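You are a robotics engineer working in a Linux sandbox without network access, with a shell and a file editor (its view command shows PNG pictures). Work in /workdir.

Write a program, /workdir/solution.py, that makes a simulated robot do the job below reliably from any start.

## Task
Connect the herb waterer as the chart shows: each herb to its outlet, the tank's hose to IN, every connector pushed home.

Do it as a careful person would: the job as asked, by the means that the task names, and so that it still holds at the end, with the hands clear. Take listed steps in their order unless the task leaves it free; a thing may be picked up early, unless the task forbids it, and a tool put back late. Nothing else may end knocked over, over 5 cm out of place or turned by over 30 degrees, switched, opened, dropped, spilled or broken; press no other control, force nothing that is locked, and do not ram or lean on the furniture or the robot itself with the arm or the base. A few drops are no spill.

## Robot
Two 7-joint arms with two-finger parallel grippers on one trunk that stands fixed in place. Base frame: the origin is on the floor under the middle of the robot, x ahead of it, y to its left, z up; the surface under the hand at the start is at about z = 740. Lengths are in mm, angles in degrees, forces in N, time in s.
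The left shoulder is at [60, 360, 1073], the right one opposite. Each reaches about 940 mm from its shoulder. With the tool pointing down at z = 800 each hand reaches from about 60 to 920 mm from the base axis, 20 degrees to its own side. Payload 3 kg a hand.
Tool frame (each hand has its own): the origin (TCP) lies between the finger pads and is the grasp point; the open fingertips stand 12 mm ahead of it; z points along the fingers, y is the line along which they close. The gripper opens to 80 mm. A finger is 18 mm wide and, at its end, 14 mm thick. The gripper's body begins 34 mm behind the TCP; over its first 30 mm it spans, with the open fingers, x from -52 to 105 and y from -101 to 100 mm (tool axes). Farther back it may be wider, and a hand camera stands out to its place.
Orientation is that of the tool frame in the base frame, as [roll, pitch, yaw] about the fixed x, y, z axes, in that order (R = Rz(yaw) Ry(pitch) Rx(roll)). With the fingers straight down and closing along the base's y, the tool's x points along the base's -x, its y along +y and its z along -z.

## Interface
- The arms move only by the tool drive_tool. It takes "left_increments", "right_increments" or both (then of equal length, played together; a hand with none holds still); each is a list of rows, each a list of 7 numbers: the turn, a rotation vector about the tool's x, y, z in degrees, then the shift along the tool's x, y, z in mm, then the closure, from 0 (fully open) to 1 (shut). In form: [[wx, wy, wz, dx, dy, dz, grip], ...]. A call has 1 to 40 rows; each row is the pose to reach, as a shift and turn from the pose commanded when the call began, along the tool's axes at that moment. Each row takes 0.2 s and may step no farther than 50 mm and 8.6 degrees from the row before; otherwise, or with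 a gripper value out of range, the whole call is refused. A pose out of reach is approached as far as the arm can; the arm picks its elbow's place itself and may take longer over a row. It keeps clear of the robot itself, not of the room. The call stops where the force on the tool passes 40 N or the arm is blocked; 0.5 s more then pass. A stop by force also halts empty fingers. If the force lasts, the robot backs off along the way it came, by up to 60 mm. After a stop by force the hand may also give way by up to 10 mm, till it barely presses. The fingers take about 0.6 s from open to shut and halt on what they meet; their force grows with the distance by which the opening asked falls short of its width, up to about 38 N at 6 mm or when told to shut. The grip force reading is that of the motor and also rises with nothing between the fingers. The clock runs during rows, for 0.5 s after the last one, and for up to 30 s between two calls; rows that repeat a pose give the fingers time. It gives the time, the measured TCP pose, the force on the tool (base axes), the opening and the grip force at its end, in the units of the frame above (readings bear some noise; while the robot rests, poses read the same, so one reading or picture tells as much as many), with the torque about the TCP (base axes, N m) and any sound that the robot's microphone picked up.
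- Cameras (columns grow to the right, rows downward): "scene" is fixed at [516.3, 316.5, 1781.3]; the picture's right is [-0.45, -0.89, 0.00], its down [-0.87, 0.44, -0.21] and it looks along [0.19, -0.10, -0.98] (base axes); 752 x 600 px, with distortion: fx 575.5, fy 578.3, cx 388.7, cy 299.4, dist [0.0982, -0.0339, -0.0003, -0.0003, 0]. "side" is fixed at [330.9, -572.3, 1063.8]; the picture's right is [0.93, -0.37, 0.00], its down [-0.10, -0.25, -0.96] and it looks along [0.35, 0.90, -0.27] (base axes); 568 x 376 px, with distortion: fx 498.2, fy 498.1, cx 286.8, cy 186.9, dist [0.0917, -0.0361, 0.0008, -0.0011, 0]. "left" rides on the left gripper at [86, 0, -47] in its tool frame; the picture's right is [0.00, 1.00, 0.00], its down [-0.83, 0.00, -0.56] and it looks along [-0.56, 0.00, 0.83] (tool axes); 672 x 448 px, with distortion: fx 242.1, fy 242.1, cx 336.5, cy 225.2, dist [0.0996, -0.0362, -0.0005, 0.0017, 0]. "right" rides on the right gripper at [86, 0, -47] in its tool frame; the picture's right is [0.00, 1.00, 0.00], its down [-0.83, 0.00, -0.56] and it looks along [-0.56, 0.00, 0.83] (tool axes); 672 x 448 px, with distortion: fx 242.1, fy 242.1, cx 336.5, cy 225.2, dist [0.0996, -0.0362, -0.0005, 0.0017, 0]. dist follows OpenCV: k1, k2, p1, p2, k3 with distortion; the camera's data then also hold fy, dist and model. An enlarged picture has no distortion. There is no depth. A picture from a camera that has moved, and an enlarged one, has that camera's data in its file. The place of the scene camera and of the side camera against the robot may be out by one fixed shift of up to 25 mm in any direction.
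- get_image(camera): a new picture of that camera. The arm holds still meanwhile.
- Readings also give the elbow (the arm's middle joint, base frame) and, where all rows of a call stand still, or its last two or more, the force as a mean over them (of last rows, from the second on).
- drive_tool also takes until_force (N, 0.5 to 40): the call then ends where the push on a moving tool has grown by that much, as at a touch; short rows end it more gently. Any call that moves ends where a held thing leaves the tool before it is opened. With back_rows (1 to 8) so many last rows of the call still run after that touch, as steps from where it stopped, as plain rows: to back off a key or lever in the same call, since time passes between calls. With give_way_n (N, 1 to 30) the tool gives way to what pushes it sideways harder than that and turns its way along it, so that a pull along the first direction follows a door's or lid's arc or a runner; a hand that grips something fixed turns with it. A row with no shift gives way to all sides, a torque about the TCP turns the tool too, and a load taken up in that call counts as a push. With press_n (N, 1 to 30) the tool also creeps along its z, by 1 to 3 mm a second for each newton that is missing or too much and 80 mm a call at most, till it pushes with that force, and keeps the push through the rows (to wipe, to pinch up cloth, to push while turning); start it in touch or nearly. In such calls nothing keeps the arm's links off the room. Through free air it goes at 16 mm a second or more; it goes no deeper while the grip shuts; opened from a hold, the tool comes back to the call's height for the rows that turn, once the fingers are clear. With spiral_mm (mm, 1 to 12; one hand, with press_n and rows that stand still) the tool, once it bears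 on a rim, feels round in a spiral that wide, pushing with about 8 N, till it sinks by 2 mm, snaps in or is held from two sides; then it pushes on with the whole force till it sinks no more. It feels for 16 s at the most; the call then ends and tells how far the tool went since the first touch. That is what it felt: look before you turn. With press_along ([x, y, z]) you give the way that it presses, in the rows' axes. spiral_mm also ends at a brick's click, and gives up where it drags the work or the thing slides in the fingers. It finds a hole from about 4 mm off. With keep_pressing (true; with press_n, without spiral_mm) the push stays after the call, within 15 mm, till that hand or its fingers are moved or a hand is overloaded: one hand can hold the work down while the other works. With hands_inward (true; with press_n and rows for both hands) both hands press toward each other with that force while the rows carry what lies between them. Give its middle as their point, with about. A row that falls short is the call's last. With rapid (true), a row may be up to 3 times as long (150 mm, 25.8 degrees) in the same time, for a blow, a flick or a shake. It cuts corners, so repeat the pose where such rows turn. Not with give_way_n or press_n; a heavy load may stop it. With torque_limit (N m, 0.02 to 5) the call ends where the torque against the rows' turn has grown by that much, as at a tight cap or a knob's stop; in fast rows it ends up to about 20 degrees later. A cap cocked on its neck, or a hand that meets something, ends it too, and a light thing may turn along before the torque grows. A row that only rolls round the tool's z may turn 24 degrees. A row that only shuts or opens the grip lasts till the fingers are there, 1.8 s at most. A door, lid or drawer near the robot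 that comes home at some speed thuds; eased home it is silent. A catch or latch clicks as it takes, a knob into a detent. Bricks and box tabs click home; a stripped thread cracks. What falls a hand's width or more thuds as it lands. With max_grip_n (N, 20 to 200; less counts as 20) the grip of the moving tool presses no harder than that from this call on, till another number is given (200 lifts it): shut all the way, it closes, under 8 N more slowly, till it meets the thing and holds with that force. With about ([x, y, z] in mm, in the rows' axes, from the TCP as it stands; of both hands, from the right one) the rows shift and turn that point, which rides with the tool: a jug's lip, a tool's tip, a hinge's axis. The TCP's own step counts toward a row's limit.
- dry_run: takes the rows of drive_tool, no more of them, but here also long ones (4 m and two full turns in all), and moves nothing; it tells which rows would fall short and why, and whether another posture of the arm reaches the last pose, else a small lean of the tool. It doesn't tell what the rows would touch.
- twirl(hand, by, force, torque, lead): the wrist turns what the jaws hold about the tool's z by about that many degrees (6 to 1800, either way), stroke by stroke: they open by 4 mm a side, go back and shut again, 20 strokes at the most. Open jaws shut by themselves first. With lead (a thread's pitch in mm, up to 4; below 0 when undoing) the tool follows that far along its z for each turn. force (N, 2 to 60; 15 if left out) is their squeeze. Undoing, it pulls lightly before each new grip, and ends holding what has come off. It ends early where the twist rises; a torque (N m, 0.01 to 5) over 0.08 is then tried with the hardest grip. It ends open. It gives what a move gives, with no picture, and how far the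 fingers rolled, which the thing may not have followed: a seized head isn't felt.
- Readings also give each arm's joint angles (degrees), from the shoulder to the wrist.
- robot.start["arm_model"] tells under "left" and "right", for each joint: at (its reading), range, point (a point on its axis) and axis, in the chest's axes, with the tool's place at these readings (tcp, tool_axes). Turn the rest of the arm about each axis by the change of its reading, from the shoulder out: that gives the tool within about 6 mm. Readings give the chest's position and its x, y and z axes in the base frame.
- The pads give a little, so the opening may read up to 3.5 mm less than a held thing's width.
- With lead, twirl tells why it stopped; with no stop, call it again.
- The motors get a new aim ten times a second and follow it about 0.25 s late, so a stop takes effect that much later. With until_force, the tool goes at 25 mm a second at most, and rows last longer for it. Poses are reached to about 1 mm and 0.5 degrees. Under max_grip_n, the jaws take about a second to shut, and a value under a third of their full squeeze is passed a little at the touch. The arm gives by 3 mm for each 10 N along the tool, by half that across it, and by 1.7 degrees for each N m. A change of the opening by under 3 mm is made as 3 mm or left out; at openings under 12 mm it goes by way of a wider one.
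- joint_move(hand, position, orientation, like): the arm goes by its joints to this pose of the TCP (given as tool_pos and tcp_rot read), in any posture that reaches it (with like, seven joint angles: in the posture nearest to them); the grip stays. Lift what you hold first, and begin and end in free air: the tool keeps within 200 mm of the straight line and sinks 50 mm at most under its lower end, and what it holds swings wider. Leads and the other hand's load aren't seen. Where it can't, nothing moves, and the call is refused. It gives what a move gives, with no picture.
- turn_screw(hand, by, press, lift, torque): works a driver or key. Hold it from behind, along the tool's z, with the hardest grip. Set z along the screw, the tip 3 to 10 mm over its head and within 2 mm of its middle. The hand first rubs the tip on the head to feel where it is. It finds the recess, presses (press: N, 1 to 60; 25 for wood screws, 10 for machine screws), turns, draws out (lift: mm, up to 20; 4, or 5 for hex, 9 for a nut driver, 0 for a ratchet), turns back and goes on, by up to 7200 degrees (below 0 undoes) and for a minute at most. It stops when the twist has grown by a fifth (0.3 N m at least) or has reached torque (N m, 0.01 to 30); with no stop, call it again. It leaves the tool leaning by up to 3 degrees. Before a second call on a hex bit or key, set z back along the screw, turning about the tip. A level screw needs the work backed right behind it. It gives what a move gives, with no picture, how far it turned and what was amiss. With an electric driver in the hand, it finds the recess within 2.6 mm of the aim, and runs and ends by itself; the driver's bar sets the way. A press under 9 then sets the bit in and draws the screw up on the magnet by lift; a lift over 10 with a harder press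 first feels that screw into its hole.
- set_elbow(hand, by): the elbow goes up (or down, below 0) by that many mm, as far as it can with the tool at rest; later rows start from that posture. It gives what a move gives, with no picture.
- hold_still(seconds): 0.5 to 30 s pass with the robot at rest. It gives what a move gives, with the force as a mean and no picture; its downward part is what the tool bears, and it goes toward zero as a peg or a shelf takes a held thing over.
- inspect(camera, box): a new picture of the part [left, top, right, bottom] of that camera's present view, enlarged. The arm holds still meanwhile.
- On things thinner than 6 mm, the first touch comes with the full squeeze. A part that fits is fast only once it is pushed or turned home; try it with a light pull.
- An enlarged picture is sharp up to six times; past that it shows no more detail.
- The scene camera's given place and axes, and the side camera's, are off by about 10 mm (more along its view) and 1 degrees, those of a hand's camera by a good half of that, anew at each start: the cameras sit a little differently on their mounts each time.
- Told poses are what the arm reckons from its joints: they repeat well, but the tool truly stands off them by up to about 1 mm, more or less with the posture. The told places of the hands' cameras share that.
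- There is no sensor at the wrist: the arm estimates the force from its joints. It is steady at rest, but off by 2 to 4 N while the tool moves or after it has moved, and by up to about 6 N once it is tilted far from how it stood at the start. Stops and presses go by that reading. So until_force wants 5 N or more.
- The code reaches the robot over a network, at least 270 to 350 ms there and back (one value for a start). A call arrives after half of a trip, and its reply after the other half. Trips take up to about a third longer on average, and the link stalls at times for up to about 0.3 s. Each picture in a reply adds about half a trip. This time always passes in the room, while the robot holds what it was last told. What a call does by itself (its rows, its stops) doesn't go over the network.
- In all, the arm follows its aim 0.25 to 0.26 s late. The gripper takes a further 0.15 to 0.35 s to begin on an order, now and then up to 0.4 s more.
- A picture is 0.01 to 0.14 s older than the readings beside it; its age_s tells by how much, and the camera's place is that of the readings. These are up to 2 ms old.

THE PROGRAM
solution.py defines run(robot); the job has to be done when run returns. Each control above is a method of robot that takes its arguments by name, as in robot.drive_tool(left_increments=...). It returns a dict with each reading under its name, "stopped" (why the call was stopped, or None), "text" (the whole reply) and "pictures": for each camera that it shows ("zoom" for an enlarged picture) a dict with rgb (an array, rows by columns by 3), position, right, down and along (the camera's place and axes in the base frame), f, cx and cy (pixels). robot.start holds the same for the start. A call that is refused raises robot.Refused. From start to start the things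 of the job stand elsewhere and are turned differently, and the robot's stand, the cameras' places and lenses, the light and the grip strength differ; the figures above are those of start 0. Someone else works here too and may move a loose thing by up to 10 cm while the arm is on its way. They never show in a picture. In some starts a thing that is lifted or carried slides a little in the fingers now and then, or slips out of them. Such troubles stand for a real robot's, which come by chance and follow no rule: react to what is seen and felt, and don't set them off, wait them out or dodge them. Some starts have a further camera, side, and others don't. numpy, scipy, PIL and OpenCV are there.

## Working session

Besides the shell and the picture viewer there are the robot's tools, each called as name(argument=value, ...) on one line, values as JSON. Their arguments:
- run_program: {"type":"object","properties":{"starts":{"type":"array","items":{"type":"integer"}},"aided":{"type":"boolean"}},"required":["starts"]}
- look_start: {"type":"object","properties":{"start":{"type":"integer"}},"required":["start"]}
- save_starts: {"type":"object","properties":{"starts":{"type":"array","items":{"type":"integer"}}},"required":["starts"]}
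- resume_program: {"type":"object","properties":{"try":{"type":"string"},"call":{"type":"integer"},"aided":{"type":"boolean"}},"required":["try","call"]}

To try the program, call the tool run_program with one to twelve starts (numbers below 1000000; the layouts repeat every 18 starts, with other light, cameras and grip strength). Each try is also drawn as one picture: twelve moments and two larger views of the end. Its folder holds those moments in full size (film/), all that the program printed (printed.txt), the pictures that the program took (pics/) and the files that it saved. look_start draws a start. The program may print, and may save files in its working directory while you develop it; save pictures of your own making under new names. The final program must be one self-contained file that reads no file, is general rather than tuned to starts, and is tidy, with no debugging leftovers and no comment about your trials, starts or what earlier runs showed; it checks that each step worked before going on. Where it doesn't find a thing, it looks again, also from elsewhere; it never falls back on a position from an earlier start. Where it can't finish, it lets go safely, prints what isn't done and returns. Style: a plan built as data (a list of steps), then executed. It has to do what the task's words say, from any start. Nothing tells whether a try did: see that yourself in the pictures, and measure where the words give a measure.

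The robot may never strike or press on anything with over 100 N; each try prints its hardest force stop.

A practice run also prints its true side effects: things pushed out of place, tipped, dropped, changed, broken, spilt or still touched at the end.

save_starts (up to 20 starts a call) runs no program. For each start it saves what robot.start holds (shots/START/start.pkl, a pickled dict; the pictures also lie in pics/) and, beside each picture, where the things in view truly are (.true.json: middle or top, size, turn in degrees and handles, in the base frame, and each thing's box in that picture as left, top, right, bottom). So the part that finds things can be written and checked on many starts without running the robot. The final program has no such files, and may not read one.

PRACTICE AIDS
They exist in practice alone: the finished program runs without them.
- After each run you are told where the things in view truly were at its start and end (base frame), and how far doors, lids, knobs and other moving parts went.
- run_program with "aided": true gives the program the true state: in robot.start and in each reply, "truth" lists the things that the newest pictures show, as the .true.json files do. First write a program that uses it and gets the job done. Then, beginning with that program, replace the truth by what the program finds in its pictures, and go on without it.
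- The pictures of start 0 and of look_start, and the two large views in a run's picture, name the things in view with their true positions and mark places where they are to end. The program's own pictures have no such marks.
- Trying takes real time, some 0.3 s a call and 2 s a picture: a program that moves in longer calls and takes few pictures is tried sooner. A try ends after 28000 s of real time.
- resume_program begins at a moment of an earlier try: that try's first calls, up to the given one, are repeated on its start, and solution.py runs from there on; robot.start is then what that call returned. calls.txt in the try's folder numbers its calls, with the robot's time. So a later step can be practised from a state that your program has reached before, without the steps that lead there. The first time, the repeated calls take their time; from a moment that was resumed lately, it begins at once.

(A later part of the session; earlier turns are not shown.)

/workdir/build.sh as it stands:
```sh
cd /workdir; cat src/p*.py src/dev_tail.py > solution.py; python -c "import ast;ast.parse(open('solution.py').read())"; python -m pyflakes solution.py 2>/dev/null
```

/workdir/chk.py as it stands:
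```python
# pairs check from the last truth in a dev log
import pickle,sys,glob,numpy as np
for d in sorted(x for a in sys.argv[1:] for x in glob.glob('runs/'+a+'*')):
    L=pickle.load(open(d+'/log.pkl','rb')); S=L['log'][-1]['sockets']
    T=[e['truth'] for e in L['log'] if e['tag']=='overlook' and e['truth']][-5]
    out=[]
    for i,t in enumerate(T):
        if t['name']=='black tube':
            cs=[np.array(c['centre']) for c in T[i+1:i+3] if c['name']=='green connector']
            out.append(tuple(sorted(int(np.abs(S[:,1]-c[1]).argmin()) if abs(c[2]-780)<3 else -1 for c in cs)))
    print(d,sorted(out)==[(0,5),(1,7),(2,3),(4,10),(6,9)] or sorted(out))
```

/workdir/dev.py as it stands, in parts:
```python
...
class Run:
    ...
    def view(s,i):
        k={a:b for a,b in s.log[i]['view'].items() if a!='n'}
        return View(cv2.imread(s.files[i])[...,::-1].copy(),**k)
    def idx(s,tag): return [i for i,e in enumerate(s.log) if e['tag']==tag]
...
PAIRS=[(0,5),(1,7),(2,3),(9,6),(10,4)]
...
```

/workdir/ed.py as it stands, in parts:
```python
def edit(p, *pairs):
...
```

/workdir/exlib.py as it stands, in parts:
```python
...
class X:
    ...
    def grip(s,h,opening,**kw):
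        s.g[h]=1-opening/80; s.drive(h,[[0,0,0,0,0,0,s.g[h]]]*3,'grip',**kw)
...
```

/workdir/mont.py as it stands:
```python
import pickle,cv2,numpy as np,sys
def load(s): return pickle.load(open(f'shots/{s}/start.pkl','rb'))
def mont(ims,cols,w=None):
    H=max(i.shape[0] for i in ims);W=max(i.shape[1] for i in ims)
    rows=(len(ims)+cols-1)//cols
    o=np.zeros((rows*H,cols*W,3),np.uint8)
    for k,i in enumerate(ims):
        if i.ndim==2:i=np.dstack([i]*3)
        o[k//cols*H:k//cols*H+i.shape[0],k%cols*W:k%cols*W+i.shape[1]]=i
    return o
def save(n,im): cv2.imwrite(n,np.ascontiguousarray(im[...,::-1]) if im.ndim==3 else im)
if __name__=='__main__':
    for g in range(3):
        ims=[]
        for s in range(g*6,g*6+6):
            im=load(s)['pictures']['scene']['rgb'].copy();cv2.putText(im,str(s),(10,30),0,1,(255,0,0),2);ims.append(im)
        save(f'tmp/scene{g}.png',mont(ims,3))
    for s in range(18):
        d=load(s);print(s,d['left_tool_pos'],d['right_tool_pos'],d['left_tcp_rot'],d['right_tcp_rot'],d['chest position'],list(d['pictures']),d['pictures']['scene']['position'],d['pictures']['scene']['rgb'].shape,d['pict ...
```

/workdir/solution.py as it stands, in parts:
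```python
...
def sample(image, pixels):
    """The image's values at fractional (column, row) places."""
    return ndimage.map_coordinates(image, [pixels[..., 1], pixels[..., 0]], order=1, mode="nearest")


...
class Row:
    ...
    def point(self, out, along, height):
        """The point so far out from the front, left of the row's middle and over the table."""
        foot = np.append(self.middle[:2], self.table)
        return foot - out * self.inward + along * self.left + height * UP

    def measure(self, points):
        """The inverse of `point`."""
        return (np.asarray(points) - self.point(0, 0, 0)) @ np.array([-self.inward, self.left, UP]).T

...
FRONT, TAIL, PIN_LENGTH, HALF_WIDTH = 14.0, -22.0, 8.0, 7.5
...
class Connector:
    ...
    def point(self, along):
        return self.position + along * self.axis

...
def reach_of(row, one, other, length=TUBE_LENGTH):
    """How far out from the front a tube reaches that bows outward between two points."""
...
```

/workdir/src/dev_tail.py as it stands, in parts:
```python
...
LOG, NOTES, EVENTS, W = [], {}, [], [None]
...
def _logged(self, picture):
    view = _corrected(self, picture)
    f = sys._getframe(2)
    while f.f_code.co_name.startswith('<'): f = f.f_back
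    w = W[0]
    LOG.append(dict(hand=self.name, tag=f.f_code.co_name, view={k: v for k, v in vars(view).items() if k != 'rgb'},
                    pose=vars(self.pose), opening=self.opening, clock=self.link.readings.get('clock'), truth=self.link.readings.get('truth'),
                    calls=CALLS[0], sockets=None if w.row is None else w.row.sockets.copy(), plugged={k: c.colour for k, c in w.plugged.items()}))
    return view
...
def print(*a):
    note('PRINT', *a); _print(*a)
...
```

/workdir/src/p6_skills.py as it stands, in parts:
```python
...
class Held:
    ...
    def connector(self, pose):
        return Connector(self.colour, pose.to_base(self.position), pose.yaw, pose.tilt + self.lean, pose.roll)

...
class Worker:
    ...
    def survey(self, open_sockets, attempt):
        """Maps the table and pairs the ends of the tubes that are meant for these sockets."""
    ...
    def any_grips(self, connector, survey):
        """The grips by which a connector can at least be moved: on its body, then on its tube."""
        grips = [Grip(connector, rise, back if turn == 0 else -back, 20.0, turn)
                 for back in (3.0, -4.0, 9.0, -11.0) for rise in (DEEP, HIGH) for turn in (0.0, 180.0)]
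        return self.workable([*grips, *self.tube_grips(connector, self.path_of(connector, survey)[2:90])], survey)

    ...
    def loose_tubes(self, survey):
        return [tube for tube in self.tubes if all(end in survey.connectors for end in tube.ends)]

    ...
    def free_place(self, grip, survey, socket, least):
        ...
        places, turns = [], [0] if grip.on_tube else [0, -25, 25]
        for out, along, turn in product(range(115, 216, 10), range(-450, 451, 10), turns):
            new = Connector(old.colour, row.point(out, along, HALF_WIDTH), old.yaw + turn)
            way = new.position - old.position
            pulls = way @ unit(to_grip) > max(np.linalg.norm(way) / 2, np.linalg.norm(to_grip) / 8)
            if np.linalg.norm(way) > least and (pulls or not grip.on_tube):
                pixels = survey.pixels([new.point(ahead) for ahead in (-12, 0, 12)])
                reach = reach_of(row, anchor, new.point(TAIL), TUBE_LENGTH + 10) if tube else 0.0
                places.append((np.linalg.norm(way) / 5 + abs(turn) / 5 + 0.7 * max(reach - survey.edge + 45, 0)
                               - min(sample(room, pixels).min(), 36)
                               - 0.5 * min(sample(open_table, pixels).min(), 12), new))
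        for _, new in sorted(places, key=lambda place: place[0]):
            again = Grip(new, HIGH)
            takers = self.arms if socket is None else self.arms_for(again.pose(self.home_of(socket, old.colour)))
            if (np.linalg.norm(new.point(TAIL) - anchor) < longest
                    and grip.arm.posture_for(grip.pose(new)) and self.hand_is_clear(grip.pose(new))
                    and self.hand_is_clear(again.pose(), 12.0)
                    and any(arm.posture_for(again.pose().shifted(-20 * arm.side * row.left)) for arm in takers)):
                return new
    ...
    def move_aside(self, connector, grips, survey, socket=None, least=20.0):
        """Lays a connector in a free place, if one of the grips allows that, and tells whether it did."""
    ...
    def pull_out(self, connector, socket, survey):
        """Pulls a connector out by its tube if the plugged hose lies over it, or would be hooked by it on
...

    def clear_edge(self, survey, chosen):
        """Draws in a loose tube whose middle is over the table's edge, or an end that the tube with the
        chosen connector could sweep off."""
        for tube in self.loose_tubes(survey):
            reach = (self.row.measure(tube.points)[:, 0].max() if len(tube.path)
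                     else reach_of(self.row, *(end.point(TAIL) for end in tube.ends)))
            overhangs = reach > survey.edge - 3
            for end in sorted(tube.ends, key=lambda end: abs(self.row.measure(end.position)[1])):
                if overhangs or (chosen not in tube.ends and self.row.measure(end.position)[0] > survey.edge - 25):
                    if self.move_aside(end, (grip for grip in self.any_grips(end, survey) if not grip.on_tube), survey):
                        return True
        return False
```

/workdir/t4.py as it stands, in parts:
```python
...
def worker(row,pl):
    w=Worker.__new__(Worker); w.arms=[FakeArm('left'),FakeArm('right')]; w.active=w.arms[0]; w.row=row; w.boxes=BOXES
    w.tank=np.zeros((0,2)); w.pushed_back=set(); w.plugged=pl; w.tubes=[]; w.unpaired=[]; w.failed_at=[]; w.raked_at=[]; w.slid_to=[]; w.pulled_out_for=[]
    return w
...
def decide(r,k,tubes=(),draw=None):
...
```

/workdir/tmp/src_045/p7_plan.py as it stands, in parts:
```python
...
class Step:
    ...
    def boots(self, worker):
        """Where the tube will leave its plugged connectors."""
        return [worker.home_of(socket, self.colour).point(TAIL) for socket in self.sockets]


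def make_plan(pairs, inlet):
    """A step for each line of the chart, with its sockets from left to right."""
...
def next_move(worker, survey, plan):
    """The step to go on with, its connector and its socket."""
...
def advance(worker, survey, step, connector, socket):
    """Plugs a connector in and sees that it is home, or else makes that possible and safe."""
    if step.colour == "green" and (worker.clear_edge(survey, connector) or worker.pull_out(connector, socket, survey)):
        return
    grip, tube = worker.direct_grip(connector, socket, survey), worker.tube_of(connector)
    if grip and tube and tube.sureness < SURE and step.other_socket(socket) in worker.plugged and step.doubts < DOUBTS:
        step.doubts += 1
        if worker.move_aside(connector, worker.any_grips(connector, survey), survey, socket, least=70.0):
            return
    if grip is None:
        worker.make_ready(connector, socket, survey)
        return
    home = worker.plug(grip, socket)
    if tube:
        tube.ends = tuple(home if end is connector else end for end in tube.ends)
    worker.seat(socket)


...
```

View /workdir/tmp/a.png

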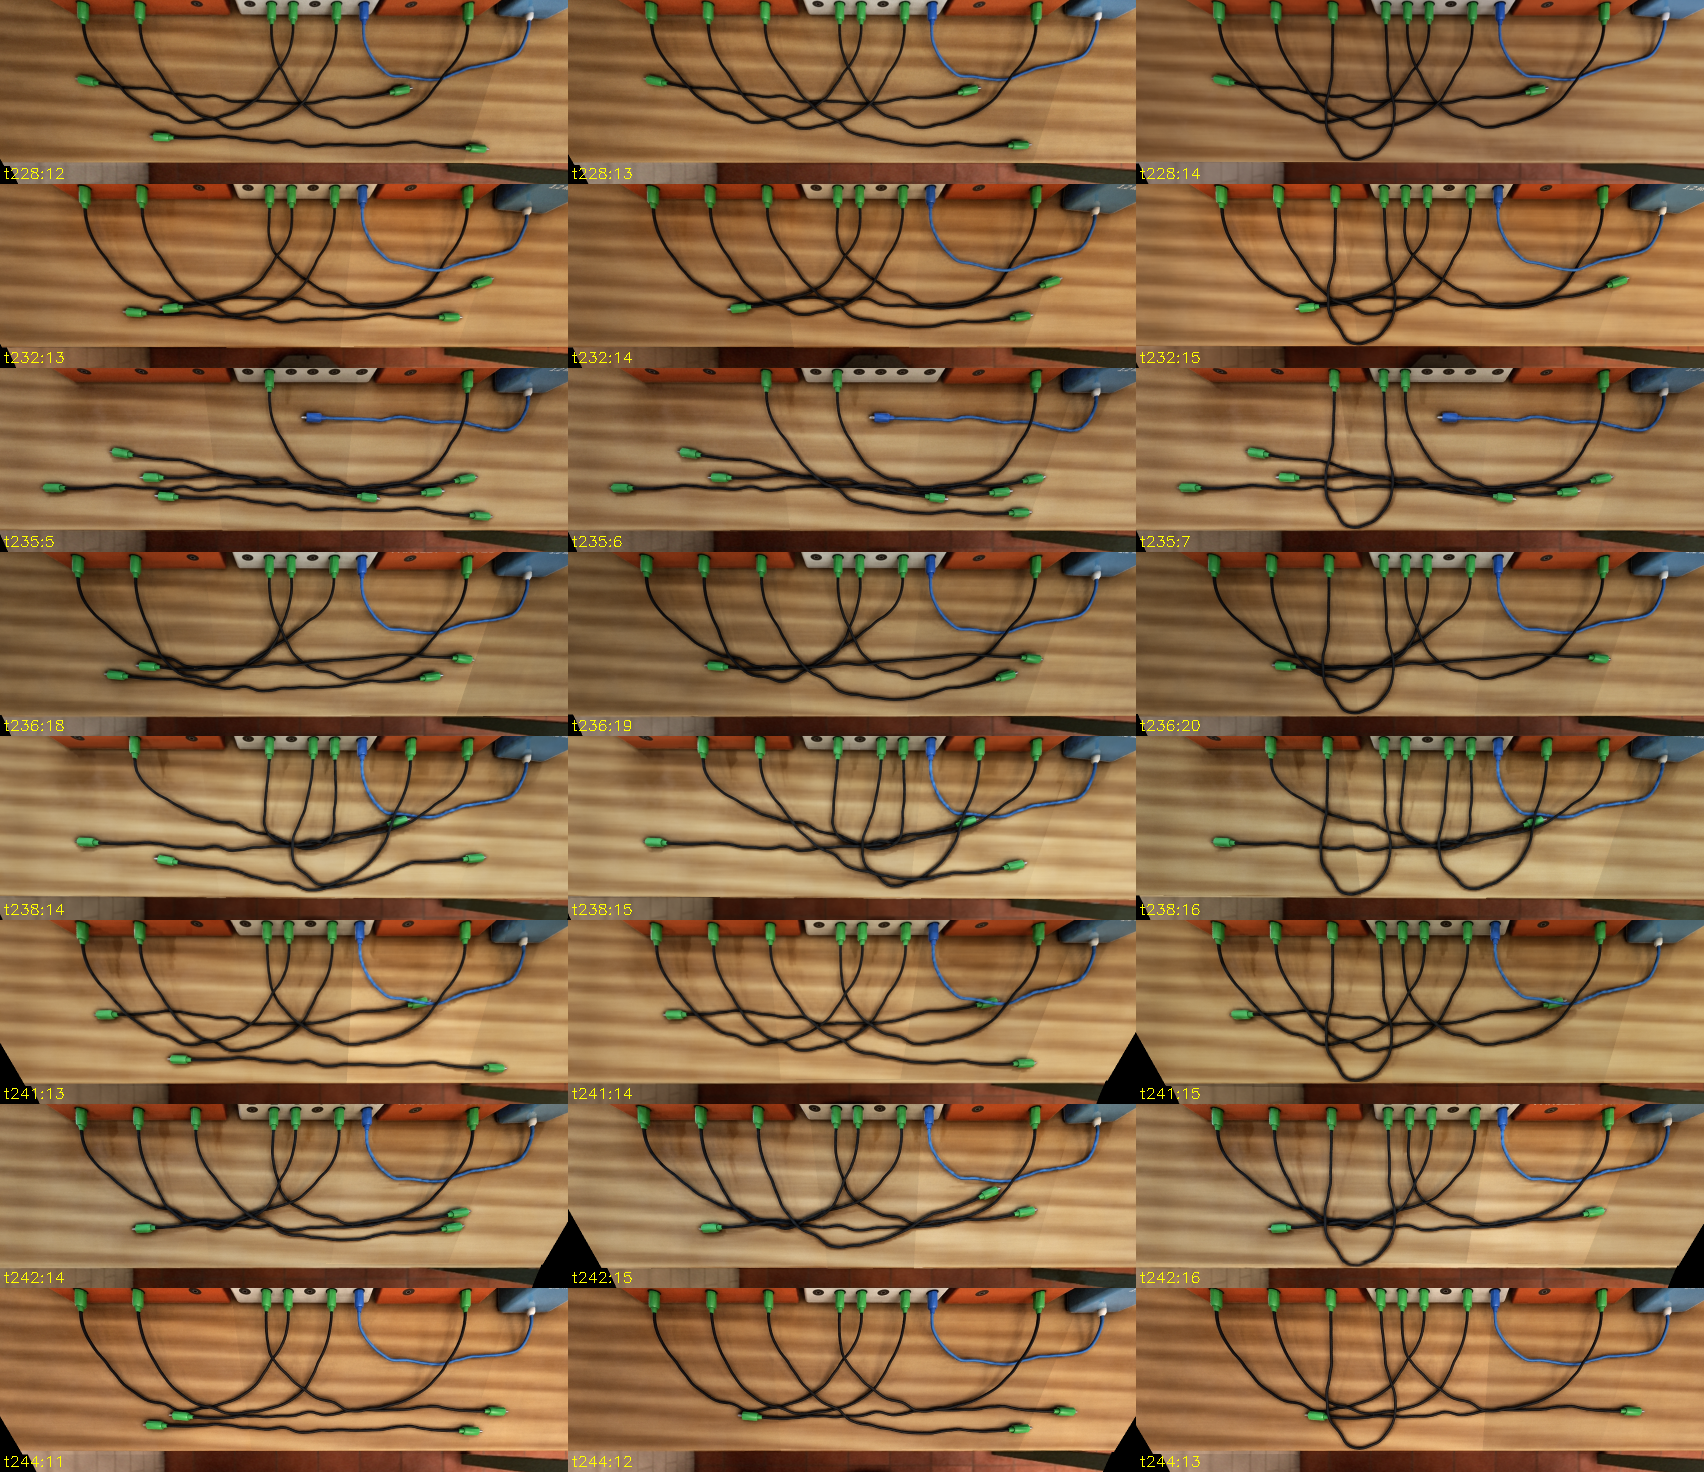

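```bash
cd /workdir; cat > /tmp/e3.py <<'EOF'
from ed import edit
edit('src/p6_skills.py',
(('    def clear_edge(self, survey, chosen):',None),'''    def clear_edge(self, survey, chosen, boots):
        """Draws in a loose tube whose middle is over the table's edge, or an end that the tube with the
        chosen connector could sweep off as it comes to lie between these boots."""
        safe = survey.edge - (60 if reach_of(self.row, *boots) > survey.edge - 40 else 25)
        for tube in self.loose_tubes(survey):
            reach = (self.row.measure(tube.points)[:, 0].max() if len(tube.path)
                     else reach_of(self.row, *(end.point(TAIL) for end in tube.ends)))
            for end in sorted(tube.ends, key=lambda end: abs(self.row.measure(end.position)[1])):
                if reach > survey.edge - 3 or (chosen not in tube.ends and self.row.measure(end.position)[0] > safe):
                    if self.move_aside(end, (grip for grip in self.any_grips(end, survey) if not grip.on_tube), survey):
                        return True
        return False
'''),
('''                places.append((np.linalg.norm(way) / 5 + abs(turn) / 5 + 0.7 * max(reach - survey.edge + 45, 0)
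                               - min(sample(room, pixels).min(), 36)
''','''                places.append((np.linalg.norm(way) / 5 + abs(turn) / 5 + 0.7 * max(reach - survey.edge + 45, 0)
                               + 0.4 * max(out - survey.edge + 85, 0) - min(sample(room, pixels).min(), 36)
'''))
edit('src/p7_plan.py',
('''    if step.colour == "green" and (worker.clear_edge(survey, connector) or worker.pull_out(connector, socket, survey)):
        return
''','''    if step.colour == "green" and (worker.clear_edge(survey, connector, step.boots(worker))
                                   or worker.pull_out(connector, socket, survey)):
        return
'''))
edit('src/dev_tail.py',("    w = W[0]\n    LOG.append(dict(hand=self.name, tag=f.f_code.co_name,","    w = W[0]\n    LOG.append(dict(hand=self.name, tag=f.f_code.co_name.replace('views_of_front', 'find_sockets'),"))
EOF
PYTHONPATH=. python /tmp/e3.py; cat build.sh; sh build.sh; grep -n "VIEWPOINTS" solution.py; cat > /tmp/c2.py <<'EOF'
import sys
sys.path.insert(0,'/workdir')
from t4 import *
r=Run('045_start243')
w,S=decide(r,15)
w.relay=lambda g,n: print('relay',w.row.measure([g.connector.position,n.position]).ravel(),g.arm.name)
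plan=make_plan(PAIRS,8); st,c,so=next_move(w,S,plan)
print([round(reach_of(w.row,*s.boots(w))) for s in plan[:5]])
print(w.clear_edge(S,c,st.boots(w)))
EOF
python /tmp/c2.py
```

```text
cd /workdir; cat src/p*.py src/dev_tail.py > solution.py; python -c "import ast;ast.parse(open('solution.py').read())"; python -m pyflakes solution.py 2>/dev/null
1126:VIEWPOINTS = ((175, -10, 430), (190, -70, 420), (160, 50, 420))
1314:        pose = Pose(row.point(*VIEWPOINTS[attempt % len(VIEWPOINTS)]), row.yaw, -8.0)
15 plugged [10, 4, 8, 1, 7, 0, 5] n 4 edge 280 sure [54, 54] unp 0 tank [   7. -404.] t 2.2
    ORDER 114 [((2, 3), 246), ((6, 9), 173)]
   -> pot 3 to outlet 1  2 [241.6 250.3   7.6] 89 ('left', 20.5) t 0.0
    ORDER 114 [((2, 3), 246), ((6, 9), 173)]
[214, 222, 270, 263, 222]
    relay None left 20.5 3.0 0.0 False [ 236.7 -119.9   20.7] [ 195.  -130.     7.5] 267.0941432149928
relay [ 236.8 -122.9    7.6  195.  -130.     7.5] left
True
```

run_program(starts=[243,245,247,248,249,250,251,252], aided=true)

```text
start 243: the program ran to its end; ended at 1455 s after 718 calls; force stops 3, the hardest at 40 N; side effects: none; picture: runs/046_start243/film.png
truly, at the start (base frame, mm): black tube middle [335.0, -6.0, 743.0]; green connector middle [339.0, 291.0, 748.0], turned 167.0 degrees; green connector middle [331.0, -303.0, 748.0], turned 175.0 degrees; black tube middle [437.0, 196.0, 743.0]; green connector middle [492.0, 485.0, 748.0], turned 176.0 degrees; green connector middle [379.0, -94.0, 748.0], turned 165.0 degrees; black tube middle [430.0, -27.0, 744.0]; green connector middle [408.0, 266.0, 748.0], turned -76.0 degrees; green connector middle [429.0, -324.0, 748.0], turned 172.0 degrees; black tube middle [465.0, 98.0, 744.0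]; green connector middle [439.0, 390.0, 748.0], turned -73.0 degrees; green connector middle [464.0, -198.0, 748.0], turned -180.0 degrees; black tube middle [489.0, 26.0, 743.0]; green connector middle [492.0, 323.0, 748.0], turned 166.0 degrees; green connector middle [486.0, -270.0, 748.0], turned 175.0 degrees; blue hose middle [518.0, -244.0, 745.0]
truly, at the end (base frame, mm): black tube middle [460.0, 63.0, 763.0]; green connector middle [568.0, 193.0, 780.0], turned -9.0 degrees; green connector middle [568.0, 99.0, 780.0], turned 153.0 degrees; black tube middle [440.0, 107.0, 760.0]; green connector middle [568.0, 293.0, 780.0], turned 13.0 degrees; green connector middle [568.0, -52.0, 780.0], turned 175.0 degrees; black tube middle [422.0, -72.0, 758.0]; green connector middle [568.0, -15.0, 780.0], turned -87.0 degrees; green connector middle [567.0, -185.0, 780.0], turned -173.0 degrees; black tube middle [443.0, 203.0, 755.0]; green connector middle [568.0, 393.0, 780.0], turned 7.0 degrees; green connector middle [568.0, 24.0, 780.0], turned -169.0 degrees; black tube middle [484.0, -138.0, 754.0]; green connector middle [568.0, 62.0, 780.0], turned -91.0 degrees; green connector middle [567.0, -285.0, 781.0], turned 87.0 degrees; blue hose middle [495.0, -254.0, 754.0]
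pot 5 to outlet 2 (from the left): the connector has slipped in the fingers
pot 5 to outlet 2 (from the left): the connector has slipped in the fingers
pot 5 to outlet 2 (from the left): the connector has slipped in the fingers
pot 5 to outlet 2 (from the left): the right hand does not reach [ 454. -261.  782.]
All connectors are home.

start 245: the program ran to its end; ended at 1201 s after 613 calls; force stops 5, the hardest at 40 N; side effects: none; picture: runs/046_start245/film.png
truly, at the start (base frame, mm): black tube middle [564.0, 50.0, 743.0]; green connector middle [547.0, 347.0, 748.0], turned 166.0 degrees; green connector middle [582.0, -245.0, 748.0], turned 179.0 degrees; black tube middle [572.0, 176.0, 744.0]; green connector middle [573.0, 473.0, 748.0], turned 163.0 degrees; green connector middle [562.0, -120.0, 748.0], turned -96.0 degrees; black tube middle [608.0, -26.0, 744.0]; green connector middle [639.0, 269.0, 748.0], turned -66.0 degrees; green connector middle [588.0, -322.0, 748.0], turned 172.0 degrees; black tube middle [620.0, 160.0, 743.0]; green connector middle [612.0, 451.0, 748.0], turned 144.0 degrees; green connector middle [642.0, -129.0, 748.0], turned 159.0 degrees; black tube middle [695.0, 71.0, 743.0]; green connector middle [703.0, 367.0, 748.0], turned 166.0 degrees; green connector middle [686.0, -226.0, 748.0], turned 174.0 degrees; blue hose middle [699.0, -182.0, 745.0]
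truly, at the end (base frame, mm): black tube middle [660.0, 112.0, 763.0]; green connector middle [768.0, 245.0, 780.0], turned -32.0 degrees; green connector middle [768.0, 149.0, 780.0], turned 172.0 degrees; black tube middle [640.0, 157.0, 758.0]; green connector middle [768.0, 345.0, 780.0], turned 18.0 degrees; green connector middle [767.0, -3.0, 780.0], turned 146.0 degrees; black tube middle [622.0, -25.0, 758.0]; green connector middle [768.0, 35.0, 780.0], turned -47.0 degrees; green connector middle [768.0, -134.0, 780.0], turned -153.0 degrees; black tube middle [644.0, 258.0, 754.0]; green connector middle [768.0, 445.0, 780.0], turned -7.0 degrees; green connector middle [768.0, 73.0, 780.0], turned 165.0 degrees; black tube middle [637.0, -61.0, 755.0]; green connector middle [768.0, 111.0, 780.0], turned -38.0 degrees; green connector middle [768.0, -234.0, 780.0], turned 93.0 degrees; blue hose middle [674.0, -188.0, 752.0]
All connectors are home.

start 247: the program ran to its end; ended at 991 s after 504 calls; force stops 0; side effects: none; picture: runs/046_start247/film.png
truly, at the start (base frame, mm): black tube middle [433.0, 231.0, 743.0]; green connector middle [439.0, 528.0, 748.0], turned 167.0 degrees; green connector middle [427.0, -66.0, 748.0], turned 174.0 degrees; black tube middle [499.0, 333.0, 743.0]; green connector middle [514.0, 629.0, 748.0], turned 165.0 degrees; green connector middle [483.0, 37.0, 748.0], turned 173.0 degrees; black tube middle [511.0, 215.0, 743.0]; green connector middle [530.0, 512.0, 748.0], turned 165.0 degrees; green connector middle [493.0, -81.0, 748.0], turned 172.0 degrees; black tube middle [590.0, 349.0, 743.0]; green connector middle [624.0, 645.0, 748.0], turned 160.0 degrees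; green connector middle [557.0, 54.0, 748.0], turned 176.0 degrees; black tube middle [578.0, 260.0, 744.0]; green connector middle [567.0, 556.0, 748.0], turned 171.0 degrees; green connector middle [595.0, -35.0, 748.0], turned 173.0 degrees; blue hose middle [627.0, -44.0, 745.0]
truly, at the end (base frame, mm): black tube middle [518.0, 112.0, 758.0]; green connector middle [667.0, 185.0, 780.0], turned 27.0 degrees; green connector middle [668.0, 14.0, 780.0], turned -175.0 degrees; black tube middle [544.0, 295.0, 758.0]; green connector middle [668.0, 485.0, 780.0], turned 36.0 degrees; green connector middle [667.0, 146.0, 780.0], turned -163.0 degrees; black tube middle [532.0, 286.0, 760.0]; green connector middle [668.0, 385.0, 780.0], turned -79.0 degrees; green connector middle [667.0, 298.0, 780.0], turned 126.0 degrees; black tube middle [540.0, 402.0, 756.0]; green connector middle [668.0, 585.0, 780.0], turned 29.0 degrees; green connector middle [667.0, 223.0, 780.0], turned 163.0 degrees; black tube middle [538.0, 95.0, 756.0]; green connector middle [667.0, 260.0, 780.0], turned -14.0 degrees; green connector middle [668.0, -85.0, 780.0], turned 134.0 degrees; blue hose middle [588.0, -58.0, 752.0]
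All connectors are home.

start 248: the program ran to its end; ended at 1261 s after 631 calls; force stops 1, the hardest at 40 N; side effects: none; picture: runs/046_start248/film.png
truly, at the start (base frame, mm): black tube middle [350.0, 31.0, 743.0]; green connector middle [356.0, 328.0, 748.0], turned 166.0 degrees; green connector middle [343.0, -266.0, 748.0], turned 174.0 degrees; black tube middle [379.0, 205.0, 743.0]; green connector middle [364.0, 501.0, 748.0], turned 170.0 degrees; green connector middle [394.0, -92.0, 748.0], turned 178.0 degrees; black tube middle [409.0, -56.0, 743.0]; green connector middle [417.0, 241.0, 748.0], turned 165.0 degrees; green connector middle [402.0, -352.0, 748.0], turned 174.0 degrees; black tube middle [479.0, 136.0, 744.0]; green connector middle [484.0, 421.0, 748.0], turned -168.0 degrees; green connector middle [424.0, -153.0, 748.0], turned 106.0 degrees; black tube middle [458.0, 111.0, 743.0]; green connector middle [424.0, 404.0, 748.0], turned 178.0 degrees; green connector middle [502.0, -179.0, 748.0], turned 174.0 degrees; blue hose middle [512.0, -186.0, 745.0]
truly, at the end (base frame, mm): black tube middle [417.0, -51.0, 757.0]; green connector middle [568.0, 35.0, 780.0], turned 2.0 degrees; green connector middle [567.0, -136.0, 780.0], turned 133.0 degrees; black tube middle [435.0, 165.0, 759.0]; green connector middle [568.0, 335.0, 780.0], turned 27.0 degrees; green connector middle [568.0, -3.0, 780.0], turned -105.0 degrees; black tube middle [419.0, 165.0, 756.0]; green connector middle [568.0, 235.0, 779.0], turned -17.0 degrees; green connector middle [568.0, 149.0, 780.0], turned -93.0 degrees; black tube middle [442.0, 257.0, 754.0]; green connector middle [568.0, 435.0, 780.0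], turned 13.0 degrees; green connector middle [568.0, 73.0, 780.0], turned -179.0 degrees; black tube middle [438.0, -62.0, 755.0]; green connector middle [568.0, 111.0, 780.0], turned 36.0 degrees; green connector middle [567.0, -236.0, 780.0], turned 136.0 degrees; blue hose middle [479.0, -201.0, 752.0]
pot 3 to outlet 1 (from the left): the left hand's opening of 0.0 mm shows a bad grip
pot 3 to outlet 1 (from the left): the left hand's opening of 0.0 mm shows a bad grip
pot 3 to outlet 1 (from the left): the fingers came down on something
All connectors are home.

start 249: the program ran to its end; ended at 1129 s after 593 calls; force stops 0; side effects: none; picture: runs/046_start249/film.png
truly, at the start (base frame, mm): black tube middle [554.0, 135.0, 743.0]; green connector middle [544.0, 432.0, 748.0], turned 160.0 degrees; green connector middle [566.0, -162.0, 748.0], turned -180.0 degrees; black tube middle [581.0, 227.0, 743.0]; green connector middle [583.0, 523.0, 748.0], turned 156.0 degrees; green connector middle [597.0, -69.0, 748.0], turned -179.0 degrees; black tube middle [604.0, 165.0, 743.0]; green connector middle [599.0, 462.0, 748.0], turned 152.0 degrees; green connector middle [608.0, -131.0, 748.0], turned 137.0 degrees; black tube middle [700.0, 231.0, 743.0]; green connector middle [734.0, 526.0, 748.0], turned 161.0 degrees; green connector middle [666.0, -63.0, 748.0], turned 169.0 degrees; black tube middle [664.0, 170.0, 743.0]; green connector middle [686.0, 466.0, 748.0], turned 164.0 degrees; green connector middle [642.0, -126.0, 748.0], turned 171.0 degrees; blue hose middle [710.0, -101.0, 745.0]
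truly, at the end (base frame, mm): black tube middle [615.0, 300.0, 758.0]; green connector middle [768.0, 347.0, 780.0], turned -56.0 degrees; green connector middle [768.0, 249.0, 780.0], turned 132.0 degrees; black tube middle [638.0, 267.0, 758.0]; green connector middle [768.0, 447.0, 780.0], turned -17.0 degrees; green connector middle [767.0, 98.0, 780.0], turned -163.0 degrees; black tube middle [617.0, 45.0, 757.0]; green connector middle [768.0, 136.0, 780.0], turned -17.0 degrees; green connector middle [768.0, -36.0, 780.0], turned 170.0 degrees; black tube middle [643.0, 360.0, 755.0]; green connector middle [768.0, 547.0, 780.0], turned 2.0 degrees; green connector middle [768.0, 174.0, 780.0], turned 172.0 degrees; black tube middle [637.0, 42.0, 755.0]; green connector middle [768.0, 212.0, 780.0], turned -36.0 degrees; green connector middle [768.0, -135.0, 780.0], turned 138.0 degrees; blue hose middle [689.0, -111.0, 752.0]
pot 2 to outlet 5 (from the left): the connector stays 0.7 mm short of home
All connectors are home.

start 250: the program ran to its end; ended at 1274 s after 621 calls; force stops 0; side effects: none; picture: runs/046_start250/film.png
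truly, at the start (base frame, mm): black tube middle [351.0, 29.0, 743.0]; green connector middle [346.0, 326.0, 748.0], turned 168.0 degrees; green connector middle [357.0, -268.0, 748.0], turned 176.0 degrees; black tube middle [395.0, 201.0, 743.0]; green connector middle [405.0, 498.0, 748.0], turned 164.0 degrees; green connector middle [384.0, -95.0, 748.0], turned 173.0 degrees; black tube middle [425.0, 6.0, 743.0]; green connector middle [425.0, 303.0, 748.0], turned 166.0 degrees; green connector middle [424.0, -290.0, 748.0], turned 175.0 degrees; black tube middle [555.0, 228.0, 743.0]; green connector middle [552.0, 524.0, 748.0], turned 155.0 degrees; green connector middle [567.0, -69.0, 748.0], turned 167.0 degrees; black tube middle [524.0, 124.0, 743.0]; green connector middle [504.0, 421.0, 748.0], turned 162.0 degrees; green connector middle [546.0, -172.0, 748.0], turned -180.0 degrees; blue hose middle [495.0, -194.0, 745.0]
truly, at the end (base frame, mm): black tube middle [461.0, 106.0, 758.0]; green connector middle [568.0, 234.0, 780.0], turned -30.0 degrees; green connector middle [568.0, 149.0, 780.0], turned -143.0 degrees; black tube middle [456.0, 125.0, 759.0]; green connector middle [568.0, 334.0, 780.0], turned -67.0 degrees; green connector middle [568.0, -3.0, 780.0], turned -163.0 degrees; black tube middle [434.0, -1.0, 759.0]; green connector middle [568.0, 36.0, 780.0], turned -80.0 degrees; green connector middle [568.0, -136.0, 780.0], turned 56.0 degrees; black tube middle [447.0, 233.0, 760.0]; green connector middle [568.0, 434.0, 780.0], turned 17.0 degrees; green connector middle [568.0, 74.0, 780.0], turned 174.0 degrees; black tube middle [496.0, -61.0, 768.0]; green connector middle [568.0, 112.0, 780.0], turned 36.0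 degrees; green connector middle [567.0, -235.0, 780.0], turned 119.0 degrees; blue hose middle [487.0, -205.0, 754.0]
pot 1 to outlet 3 (from the left): the fingers came down on something
pot 5 to outlet 2 (from the left): the fingers came down on something
pot 5 to outlet 2 (from the left): the fingers came down on something
All connectors are home.

start 251: the program ran to its end; ended at 1081 s after 556 calls; force stops 1, the hardest at 40 N; side effects: none; picture: runs/046_start251/film.png
truly, at the start (base frame, mm): black tube middle [443.0, 161.0, 743.0]; green connector middle [434.0, 457.0, 748.0], turned 157.0 degrees; green connector middle [452.0, -136.0, 748.0], turned 173.0 degrees; black tube middle [471.0, 234.0, 743.0]; green connector middle [457.0, 530.0, 748.0], turned 168.0 degrees; green connector middle [485.0, -62.0, 748.0], turned 177.0 degrees; black tube middle [539.0, 130.0, 744.0]; green connector middle [504.0, 424.0, 748.0], turned -33.0 degrees; green connector middle [556.0, -166.0, 748.0], turned 164.0 degrees; black tube middle [546.0, 317.0, 747.0]; green connector middle [529.0, 608.0, 749.0], turned -5.0 degrees; green connector middle [661.0, 63.0, 748.0], turned -134.0 degrees; black tube middle [546.0, 213.0, 745.0]; green connector middle [584.0, 498.0, 748.0], turned 45.0 degrees; green connector middle [388.0, -11.0, 746.0], turned 160.0 degrees; blue hose middle [626.0, -91.0, 745.0]
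truly, at the end (base frame, mm): black tube middle [517.0, 44.0, 758.0]; green connector middle [668.0, 136.0, 780.0], turned -65.0 degrees; green connector middle [668.0, -35.0, 780.0], turned 149.0 degrees; black tube middle [516.0, 295.0, 758.0]; green connector middle [668.0, 349.0, 780.0], turned -63.0 degrees; green connector middle [668.0, 249.0, 780.0], turned -169.0 degrees; black tube middle [539.0, 44.0, 756.0]; green connector middle [668.0, 212.0, 780.0], turned -55.0 degrees; green connector middle [668.0, -135.0, 780.0], turned 136.0 degrees; black tube middle [546.0, 358.0, 761.0]; green connector middle [668.0, 549.0, 780.0], turned 147.0 degrees; green connector middle [668.0, 174.0, 780.0], turned 87.0 degrees; black tube middle [538.0, 277.0, 756.0]; green connector middle [668.0, 449.0, 780.0], turned -89.0 degrees; green connector middle [668.0, 98.0, 780.0], turned -91.0 degrees; blue hose middle [593.0, -107.0, 753.0]
All connectors are home.

start 252: the program ran to its end; ended at 935 s after 480 calls; force stops 0; side effects: none; picture: runs/046_start252/film.png
truly, at the start (base frame, mm): black tube middle [531.0, 295.0, 743.0]; green connector middle [526.0, 592.0, 748.0], turned 169.0 degrees; green connector middle [536.0, -2.0, 748.0], turned 177.0 degrees; black tube middle [590.0, 303.0, 745.0]; green connector middle [615.0, 595.0, 748.0], turned -1.0 degrees; green connector middle [576.0, 9.0, 748.0], turned -158.0 degrees; black tube middle [601.0, 196.0, 743.0]; green connector middle [662.0, 485.0, 748.0], turned 122.0 degrees; green connector middle [571.0, -98.0, 748.0], turned 154.0 degrees; black tube middle [641.0, 144.0, 743.0]; green connector middle [668.0, 439.0, 748.0], turned 160.0 degrees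; green connector middle [614.0, -152.0, 748.0], turned 170.0 degrees; black tube middle [673.0, 249.0, 743.0]; green connector middle [707.0, 544.0, 748.0], turned 153.0 degrees; green connector middle [642.0, -46.0, 748.0], turned 163.0 degrees; blue hose middle [717.0, -43.0, 745.0]
truly, at the end (base frame, mm): black tube middle [618.0, 105.0, 757.0]; green connector middle [767.0, 186.0, 780.0], turned -4.0 degrees; green connector middle [768.0, 15.0, 780.0], turned -169.0 degrees; black tube middle [643.0, 299.0, 757.0]; green connector middle [768.0, 485.0, 780.0], turned -11.0 degrees; green connector middle [767.0, 148.0, 780.0], turned -104.0 degrees; black tube middle [628.0, 293.0, 759.0]; green connector middle [768.0, 385.0, 780.0], turned 10.0 degrees; green connector middle [767.0, 300.0, 780.0], turned 148.0 degrees; black tube middle [638.0, 87.0, 755.0]; green connector middle [767.0, 262.0, 780.0], turned 17.0 degrees; green connector middle [768.0, -85.0, 780.0], turned 122.0 degrees; black tube middle [639.0, 405.0, 757.0]; green connector middle [768.0, 585.0, 780.0], turned -5.0 degrees; green connector middle [767.0, 224.0, 780.0], turned -175.0 degrees; blue hose middle [686.0, -56.0, 752.0]
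All connectors are home.
```

```bash
cd /workdir; python chk.py 046; rm -rf tmp/src_046; cp -r src tmp/src_046; for s in 243 248 249 250; do echo == $s; grep -B4 PRINT runs/046_start$s/events.txt | cut -c1-190 | head -30; done
```

```text
runs/046_start243 True
runs/046_start245 True
runs/046_start247 True
runs/046_start248 True
runs/046_start249 True
runs/046_start250 True
runs/046_start251 True
runs/046_start252 True
== 243
[123 p54 t248] box [ 1.9 -0.6 -0.1] 1.10
[124 p55 t248] held [-0. -0.  2.] 0.23 20.97 15.94 0.74
[128 p55 t259] push 30.00 [] [-6.3 -0.  -0.7] -0.20 [-5.2 -1.7  0. ] [ 0.1 -0.4  0.1]
[129 p56 t259] held [-0.1 -0.5  1.8] -0.82 30.68 20.67 0.56
[129 p56 t259] PRINT pot 5 to outlet 2 (from the left): the connector has slipped in the fingers
--
[170 p70 t342] gripped right [ 123.4 -317.6   25.3] [124.8  28.    0.4] F[ 1.1 -1.6  0.1] o14.7
[171 p70 t345] carry 135.00 0
[176 p72 t356] box [-0.4  0.5 -0.1] -0.71
[177 p73 t356] held [-0.  -0.3  1.5] -0.07 -27.93 -23.64 0.41
[177 p73 t356] PRINT pot 5 to outlet 2 (from the left): the connector has slipped in the fingers
--
[291 p114 t596] gripped right [ 155.5 -345.9   21.6] [142.5  27.6   0.1] F[-1.4  0.3  3.5] o14.7
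[292 p114 t600] carry 135.00 1
[298 p116 t615] box [-0.7 -0.8  0.4] 0.19
[299 p117 t615] held [ 0.  -1.6  1.3] 0.00 18.71 13.94 0.28
[299 p117 t615] PRINT pot 5 to outlet 2 (from the left): the connector has slipped in the fingers
[310 p122 t632] ORDER 201 [((4, 10), 97), ((8,), 68), ((1, 7), 174), ((6, 9), 244), ((2, 3), 143)]
[310 p122 t632] MOVE pot 5 to outlet 2 10 [ 118.7 -299.8    7.6] 34 41 [84, 77, 41, 41] 9 279.00
[315 p124 t647] close [ 119.7 -298.4   10.1] 15.17 -17.27 0.91
[317 p124 t650] PRINT pot 5 to outlet 2 (from the left): the right hand does not reach [ 454. -261.  782.]
--
[705 p260 t1429] gap -0.06 [2.6 0.4 0. ]
[709 p261 t1437] gap -0.37 [ 0.4 -1.2  0. ]
[713 p262 t1444] gap -0.63 [-1.7  0.2  0. ]
[717 p263 t1451] gap 0.07 [-1.8 -1.3  0. ]
[717 p263 t1451] PRINT All connectors are home.
== 248
[439 p169 t881] ORDER 123 [((2, 3), 201)]
[439 p169 t881] MOVE pot 3 to outlet 1 2 [200.8 149.    7.5] 91 90 [90] 2 280.00
[439 p169 t881] relay 2 left 15.70 9.00 0.00 True [206.9 -19.4  14.4] [155.  120.    7.5] 91.18
[445 p169 t897] gripped left [205.8 -19.7  18.1] [-97.2  12.1   0.1] F[-0.2  0.5  8.8] o0.0
[445 p169 t897] PRINT pot 3 to outlet 1 (from the left): the left hand's opening of 0.0 mm shows a bad grip
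--
[473 p179 t942] ORDER 136 [((2, 3), 198)]
[473 p179 t942] MOVE pot 3 to outlet 1 2 [198.  129.2   7.6] 98 90 [90] 2 279.00
[473 p179 t942] relay 2 left 15.70 9.00 0.00 True [194.3 -33.5  14.4] [155.  100.    7.5] 97.60
[480 p179 t961] gripped left [191.3 -34.5  18.4] [-102.9   12.     0.4] F[ 4.2 -1.6  9.3] o0.0
[480 p179 t961] PRINT pot 3 to outlet 1 (from the left): the left hand's opening of 0.0 mm shows a bad grip
[489 p184 t972] ORDER 134 [((2, 3), 199)]
[489 p184 t972] MOVE pot 3 to outlet 1 2 [200.6 130.6   7.6] 93 90 [90] 2 281.00
[489 p184 t972] relay 2 right 15.70 9.00 0.00 True [ 208.5 -260.    14.4] [185.   80.    7.5] 92.93
[495 p184 t990] PRINT pot 3 to outlet 1 (from the left): the fingers came down on something
--
[618 p225 t1232] gap 0.14 [1.  0.5 0. ]
[622 p226 t1240] gap 0.01 [0.5 0.5 0. ]
[626 p227 t1248] gap 0.02 [0.6 0.3 0. ]
[630 p228 t1257] gap 0.26 [1.1 1.3 0. ]
[630 p228 t1257] PRINT All connectors are home.
== 249
[372 p148 t686] gap 0.90 [ 2.2 -2.   0. ]
[375 p148 t693] regrip left [ 21.6 256.3  44.7] [ 0.5 33.9  0.3] F[ 1.1 -0.4  2.3] o14.3
[377 p148 t700] push 38.00 [] [ 0.   0.2 -1.5] -0.50 [-3.  -1.4  3. ] [-0.  0.  0.]
[381 p149 t706] gap 0.68 [-0.1  0.2  0. ]
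[381 p149 t706] PRINT pot 2 to outlet 5 (from the left): the connector stays 0.7 mm short of home
--
[580 p219 t1099] gap 0.24 [ 0.3 -0.8  0. ]
[584 p220 t1108] gap 0.11 [-0.3 -0.7  0. ]
[588 p221 t1116] gap 0.10 [-0.9 -1.5  0. ]
[592 p222 t1125] gap 0.23 [-0.3 -0.8  0. ]
[592 p222 t1125] PRINT All connectors are home.
== 250
[104 p49 t192] rake [ 28.4 -48.4  15.8] left
[108 p49 t210] rake stopped left [ 33.8 -48.2  19.1] [-0.2 27.5 -0.3] F[ 1.6 -0.8  1.4] o0.0
[117 p54 t218] MOVE pot 1 to outlet 3 5 [  16.7 -134.7    7.6] 293 90 [90, 90, 90, 90, 90] 10 281.00
[117 p54 t218] rake [ 48.1 -15.3  15.8] left
[120 p54 t234] PRINT pot 1 to outlet 3 (from the left): the fingers came down on something
--
[248 p101 t500] rake [ 88.3 162.6  19.5] left
[260 p106 t526] moved [0, 1, 2] [ 0.7  0.7  0.7 -5.1 -5.1 -5.1]
[260 p106 t526] MOVE pot 5 to outlet 2 4 [137.9 171.4   7.6] 96 82 [82, 82, 90, 90] 8 280.00
[265 p108 t540] close [138.6 174.3   8.6] 96.36 -0.12 0.93
[268 p108 t546] PRINT pot 5 to outlet 2 (from the left): the fingers came down on something
--
[282 p115 t571] close [137.8 174.    9.4] 96.06 -0.20 0.93
[286 p115 t579] gripped left [137.  170.6  19.3] [96.1 19.9 -0.2] F[ 0.9 -1.4  5.8] o14.3
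[298 p120 t597] MOVE pot 5 to outlet 2 4 [156.3 149.6   7.5] 96 90 [90, 90, 90, 90] 8 280.00
[304 p122 t614] close [158.  153.7   9.8] 96.24 -0.35 0.93
[307 p122 t620] PRINT pot 5 to outlet 2 (from the left): the fingers came down on something
--
[608 p225 t1244] gap -0.23 [0.8 0.5 0. ]
[612 p226 t1252] gap 0.11 [-0.5 -1.   0. ]
[616 p227 t1261] gap -0.12 [0.3 0.5 0. ]
[620 p228 t1270] gap 0.00 [ 0.1 -0.8  0. ]
[620 p228 t1270] PRINT All connectors are home.
```

```bash
cd /workdir; sed -n 1,75p runs/046_start243/events.txt | grep -v ORDER | cut -c1-170; python - <<'EOF'
from dev import *
r=Run('046_start243')
I=r.idx('check_hold')[:8]
print(I)
ims=[cv2.resize(r.view(i).rgb[::-1,::-1],None,fx=.7,fy=.7,interpolation=cv2.INTER_AREA) for i in I]
save('tmp/a.png',mont(ims,4))
EOF
```

```text
[55 p31 t82] push back [0, 1, 2] 1 [26.4 18.2 10.9] 4.45
[59 p31 t104] push 33.00 [] [-13.2  -0.7   2.8] -0.30 [-1.3 -2.7 -2.1] [ 0.  -0.2  0.3]
[60 p31 t107] push 33.00 [] [-8.9 -0.5  4. ] -0.50 [-2.1 -1.4  0.1] [-0.  -0.2  0.1]
[61 p31 t111] push 33.00 [] [-3.9 -0.   4.9] -0.90 [-0.1 -2.9 -0.7] [-0.   0.   0.2]
[69 p36 t119] moved [0, 1, 2] [20.6 15.4 10.2  1.7  1.4  1.1]
[69 p36 t119] push back [0, 1, 2] 1 [ 4.1  1.4 -0.3] 1.25
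[73 p36 t144] push 33.00 [] [ 2.1  0.5 -0.7] -0.20 [-3.7 -1.7 -0.3] [ 0.  -0.   0.2]
[81 p41 t150] moved [0, 1, 2] [7.9 5.3 2.7 2.5 2.4 2.4]
[81 p41 t150] MOVE pot 5 to outlet 2 10 [  94.1 -308.7    7.6] 267 90 [90, 90, 90, 90, 90] 11 280.00
[81 p41 t150] rake [  78.4 -304.7   19.5] right
[94 p46 t180] MOVE pot 5 to outlet 2 10 [ 139.8 -294.7    7.5] 56 46 [77, 74, 46, 46, 54] 11 280.00
[99 p48 t196] close [ 142.8 -303.2    7.5] 65.69 -1.07 0.78
[103 p48 t204] gripped right [ 145.8 -310.7   21.1] [65.9 27.8 -0.2] F[ 0.5 -0.5  2.6] o14.1
[104 p48 t207] carry 135.00 0
[109 p50 t217] box [-0.6  0.5  0.5] -0.12
[110 p51 t217] held [-0.   0.2 -0.3] 0.43 -0.17 0.13 1.00
[114 p51 t229] push 30.00 [] [-4.8  1.  -4.7] -1.27 [-5.6 -1.5  0.7] [ 0.1 -0.5 -0.1]
[115 p52 t229] held [-0.1  0.   2.5] 0.01 19.74 -1.27 0.67
[115 p52 t229] miss False [-6.5  1.   5. ]
[116 p52 t231] draw back right [  27.9 -323.6   47.9] [ 0.2 27.9 -0.4] F[-4.2 -1.7  0.8] o13.8
[118 p52 t236] carry 135.00 0
[123 p54 t248] box [ 1.9 -0.6 -0.1] 1.10
[124 p55 t248] held [-0. -0.  2.] 0.23 20.97 15.94 0.74
[128 p55 t259] push 30.00 [] [-6.3 -0.  -0.7] -0.20 [-5.2 -1.7  0. ] [ 0.1 -0.4  0.1]
[129 p56 t259] held [-0.1 -0.5  1.8] -0.82 30.68 20.67 0.56
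[129 p56 t259] PRINT pot 5 to outlet 2 (from the left): the connector has slipped in the fingers
[140 p61 t275] MOVE pot 5 to outlet 2 10 [ 104.3 -329.8    7.6] 143 79 [90, 79, 90, 83, 79] 11 280.00
[140 p61 t275] relay 10 right 15.70 -3.00 180.00 False [ 106.6 -328.1   14.8] [ 125.  -310.     7.5] 118.33
[145 p63 t293] close [ 105.8 -328.4   13. ] 149.85 -33.80 0.96
[149 p63 t300] gripped right [ 107.8 -327.    19.4] [-30.3  19.8  -0. ] F[-0.9 -0.2  0.7] o14.4
[161 p68 t316] MOVE pot 5 to outlet 2 10 [ 125.4 -313.1    7.6] 123 90 [90, 90, 90, 90, 90] 11 279.00
[166 p70 t334] close [ 128.2 -311.1   12.7] 124.97 -30.74 0.88
[170 p70 t342] gripped right [ 123.4 -317.6   25.3] [124.8  28.    0.4] F[ 1.1 -1.6  0.1] o14.7
[171 p70 t345] carry 135.00 0
[176 p72 t356] box [-0.4  0.5 -0.1] -0.71
[177 p73 t356] held [-0.  -0.3  1.5] -0.07 -27.93 -23.64 0.41
[177 p73 t356] PRINT pot 5 to outlet 2 (from the left): the connector has slipped in the fingers
[188 p78 t374] MOVE pot 5 to outlet 2 4 [50.5 73.3  7.6] 99 83 [90, 90, 83, 86, 83] 11 280.00
[188 p78 t374] rake [34.3 69.4 19.5] left
[201 p83 t406] MOVE pot 1 to outlet 3 0 [127.  352.8   7.6] 95 81 [90, 90, 81, 85, 81] 11 281.00
[206 p85 t423] close [127.3 353.6   9.7] 93.82 -3.57 0.91
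[209 p85 t429] gripped left [126.1 344.3  18. ] [93.6 28.2  0.3] F[-0.5 -1.7  0.6] o14.1
[210 p85 t433] carry 135.00 0
[215 p87 t442] box [-2.7  0.   0.1] 1.02
[216 p88 t442] held [ 0.  -0.9  0.2] 0.02 4.01 -0.77 0.75
[219 p88 t454] push 30.00 ['heard: snap'] [ 2.1 -0.2  0. ] -0.19 [-5.9 -2.4 -1.4] [-0.1 -0.2  0.2]
[219 p88 t454] miss True [ 2.1 -0.1 -0.1]
[227 p89 t470] gap -0.58 [ 2.2 -0.4  0. ]
[233 p94 t473] MOVE pot 1 to outlet 3 5 [ 127.7 -159.3    7.6] 275 61 [61, 90, 61, 89, 90] 10 281.00
[238 p96 t489] close [ 128.6 -158.6    8.8] 275.68 -1.34 0.92
[241 p96 t495] gripped left [ 130.1 -150.    19.8] [-84.2  27.8  -0.3] F[-2.6  1.4  8. ] o14.1
[242 p96 t498] carry 135.00 0
[247 p98 t510] box [0.7 0.7 0.8] 0.24
[248 p99 t510] held [ 0.  -0.4 -0.5] 0.11 1.33 -0.34 0.70
[252 p99 t523] push 30.00 ['heard: snap'] [ 1.2  0.1 -0.4] -0.77 [-4.2 -3.2 -0.1] [0.1 0.  0.2]
[252 p99 t523] miss True [ 1.  -0.1 -0.8]
[256 p100 t528] gap -0.24 [ 0.4 -0.7  0. ]
[262 p105 t532] MOVE pot 5 to outlet 2 10 [ 150.4 -363.4    7.6] 269 64 [64, 70, 64, 64] 9 281.00
[262 p105 t532] relay None left 15.70 -3.00 180.00 False [128.6  73.7  15.6] [125.  170.    7.5] 112.91
[267 p107 t547] close [128.3  71.    8.8] 113.73 -1.36 0.90
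[270 p107 t553] gripped left [129.1  73.8  15.9] [-66.1  20.1  -0. ] F[ 1.  -0.1  2.1] o15.0
[282 p112 t572] MOVE pot 5 to outlet 2 10 [ 166.5 -338.7    7.5] 145 57 [82, 78, 57, 57] 9 280.00
[288 p114 t590] close [ 161.5 -341.6   11.4] 142.86 17.74 0.53
[291 p114 t596] gripped right [ 155.5 -345.9   21.6] [142.5  27.6   0.1] F[-1.4  0.3  3.5] o14.7
[292 p114 t600] carry 135.00 1
[298 p116 t615] box [-0.7 -0.8  0.4] 0.19
[299 p117 t615] held [ 0.  -1.6  1.3] 0.00 18.71 13.94 0.28
[50, 51, 54, 55, 72, 87, 98, 116]
```

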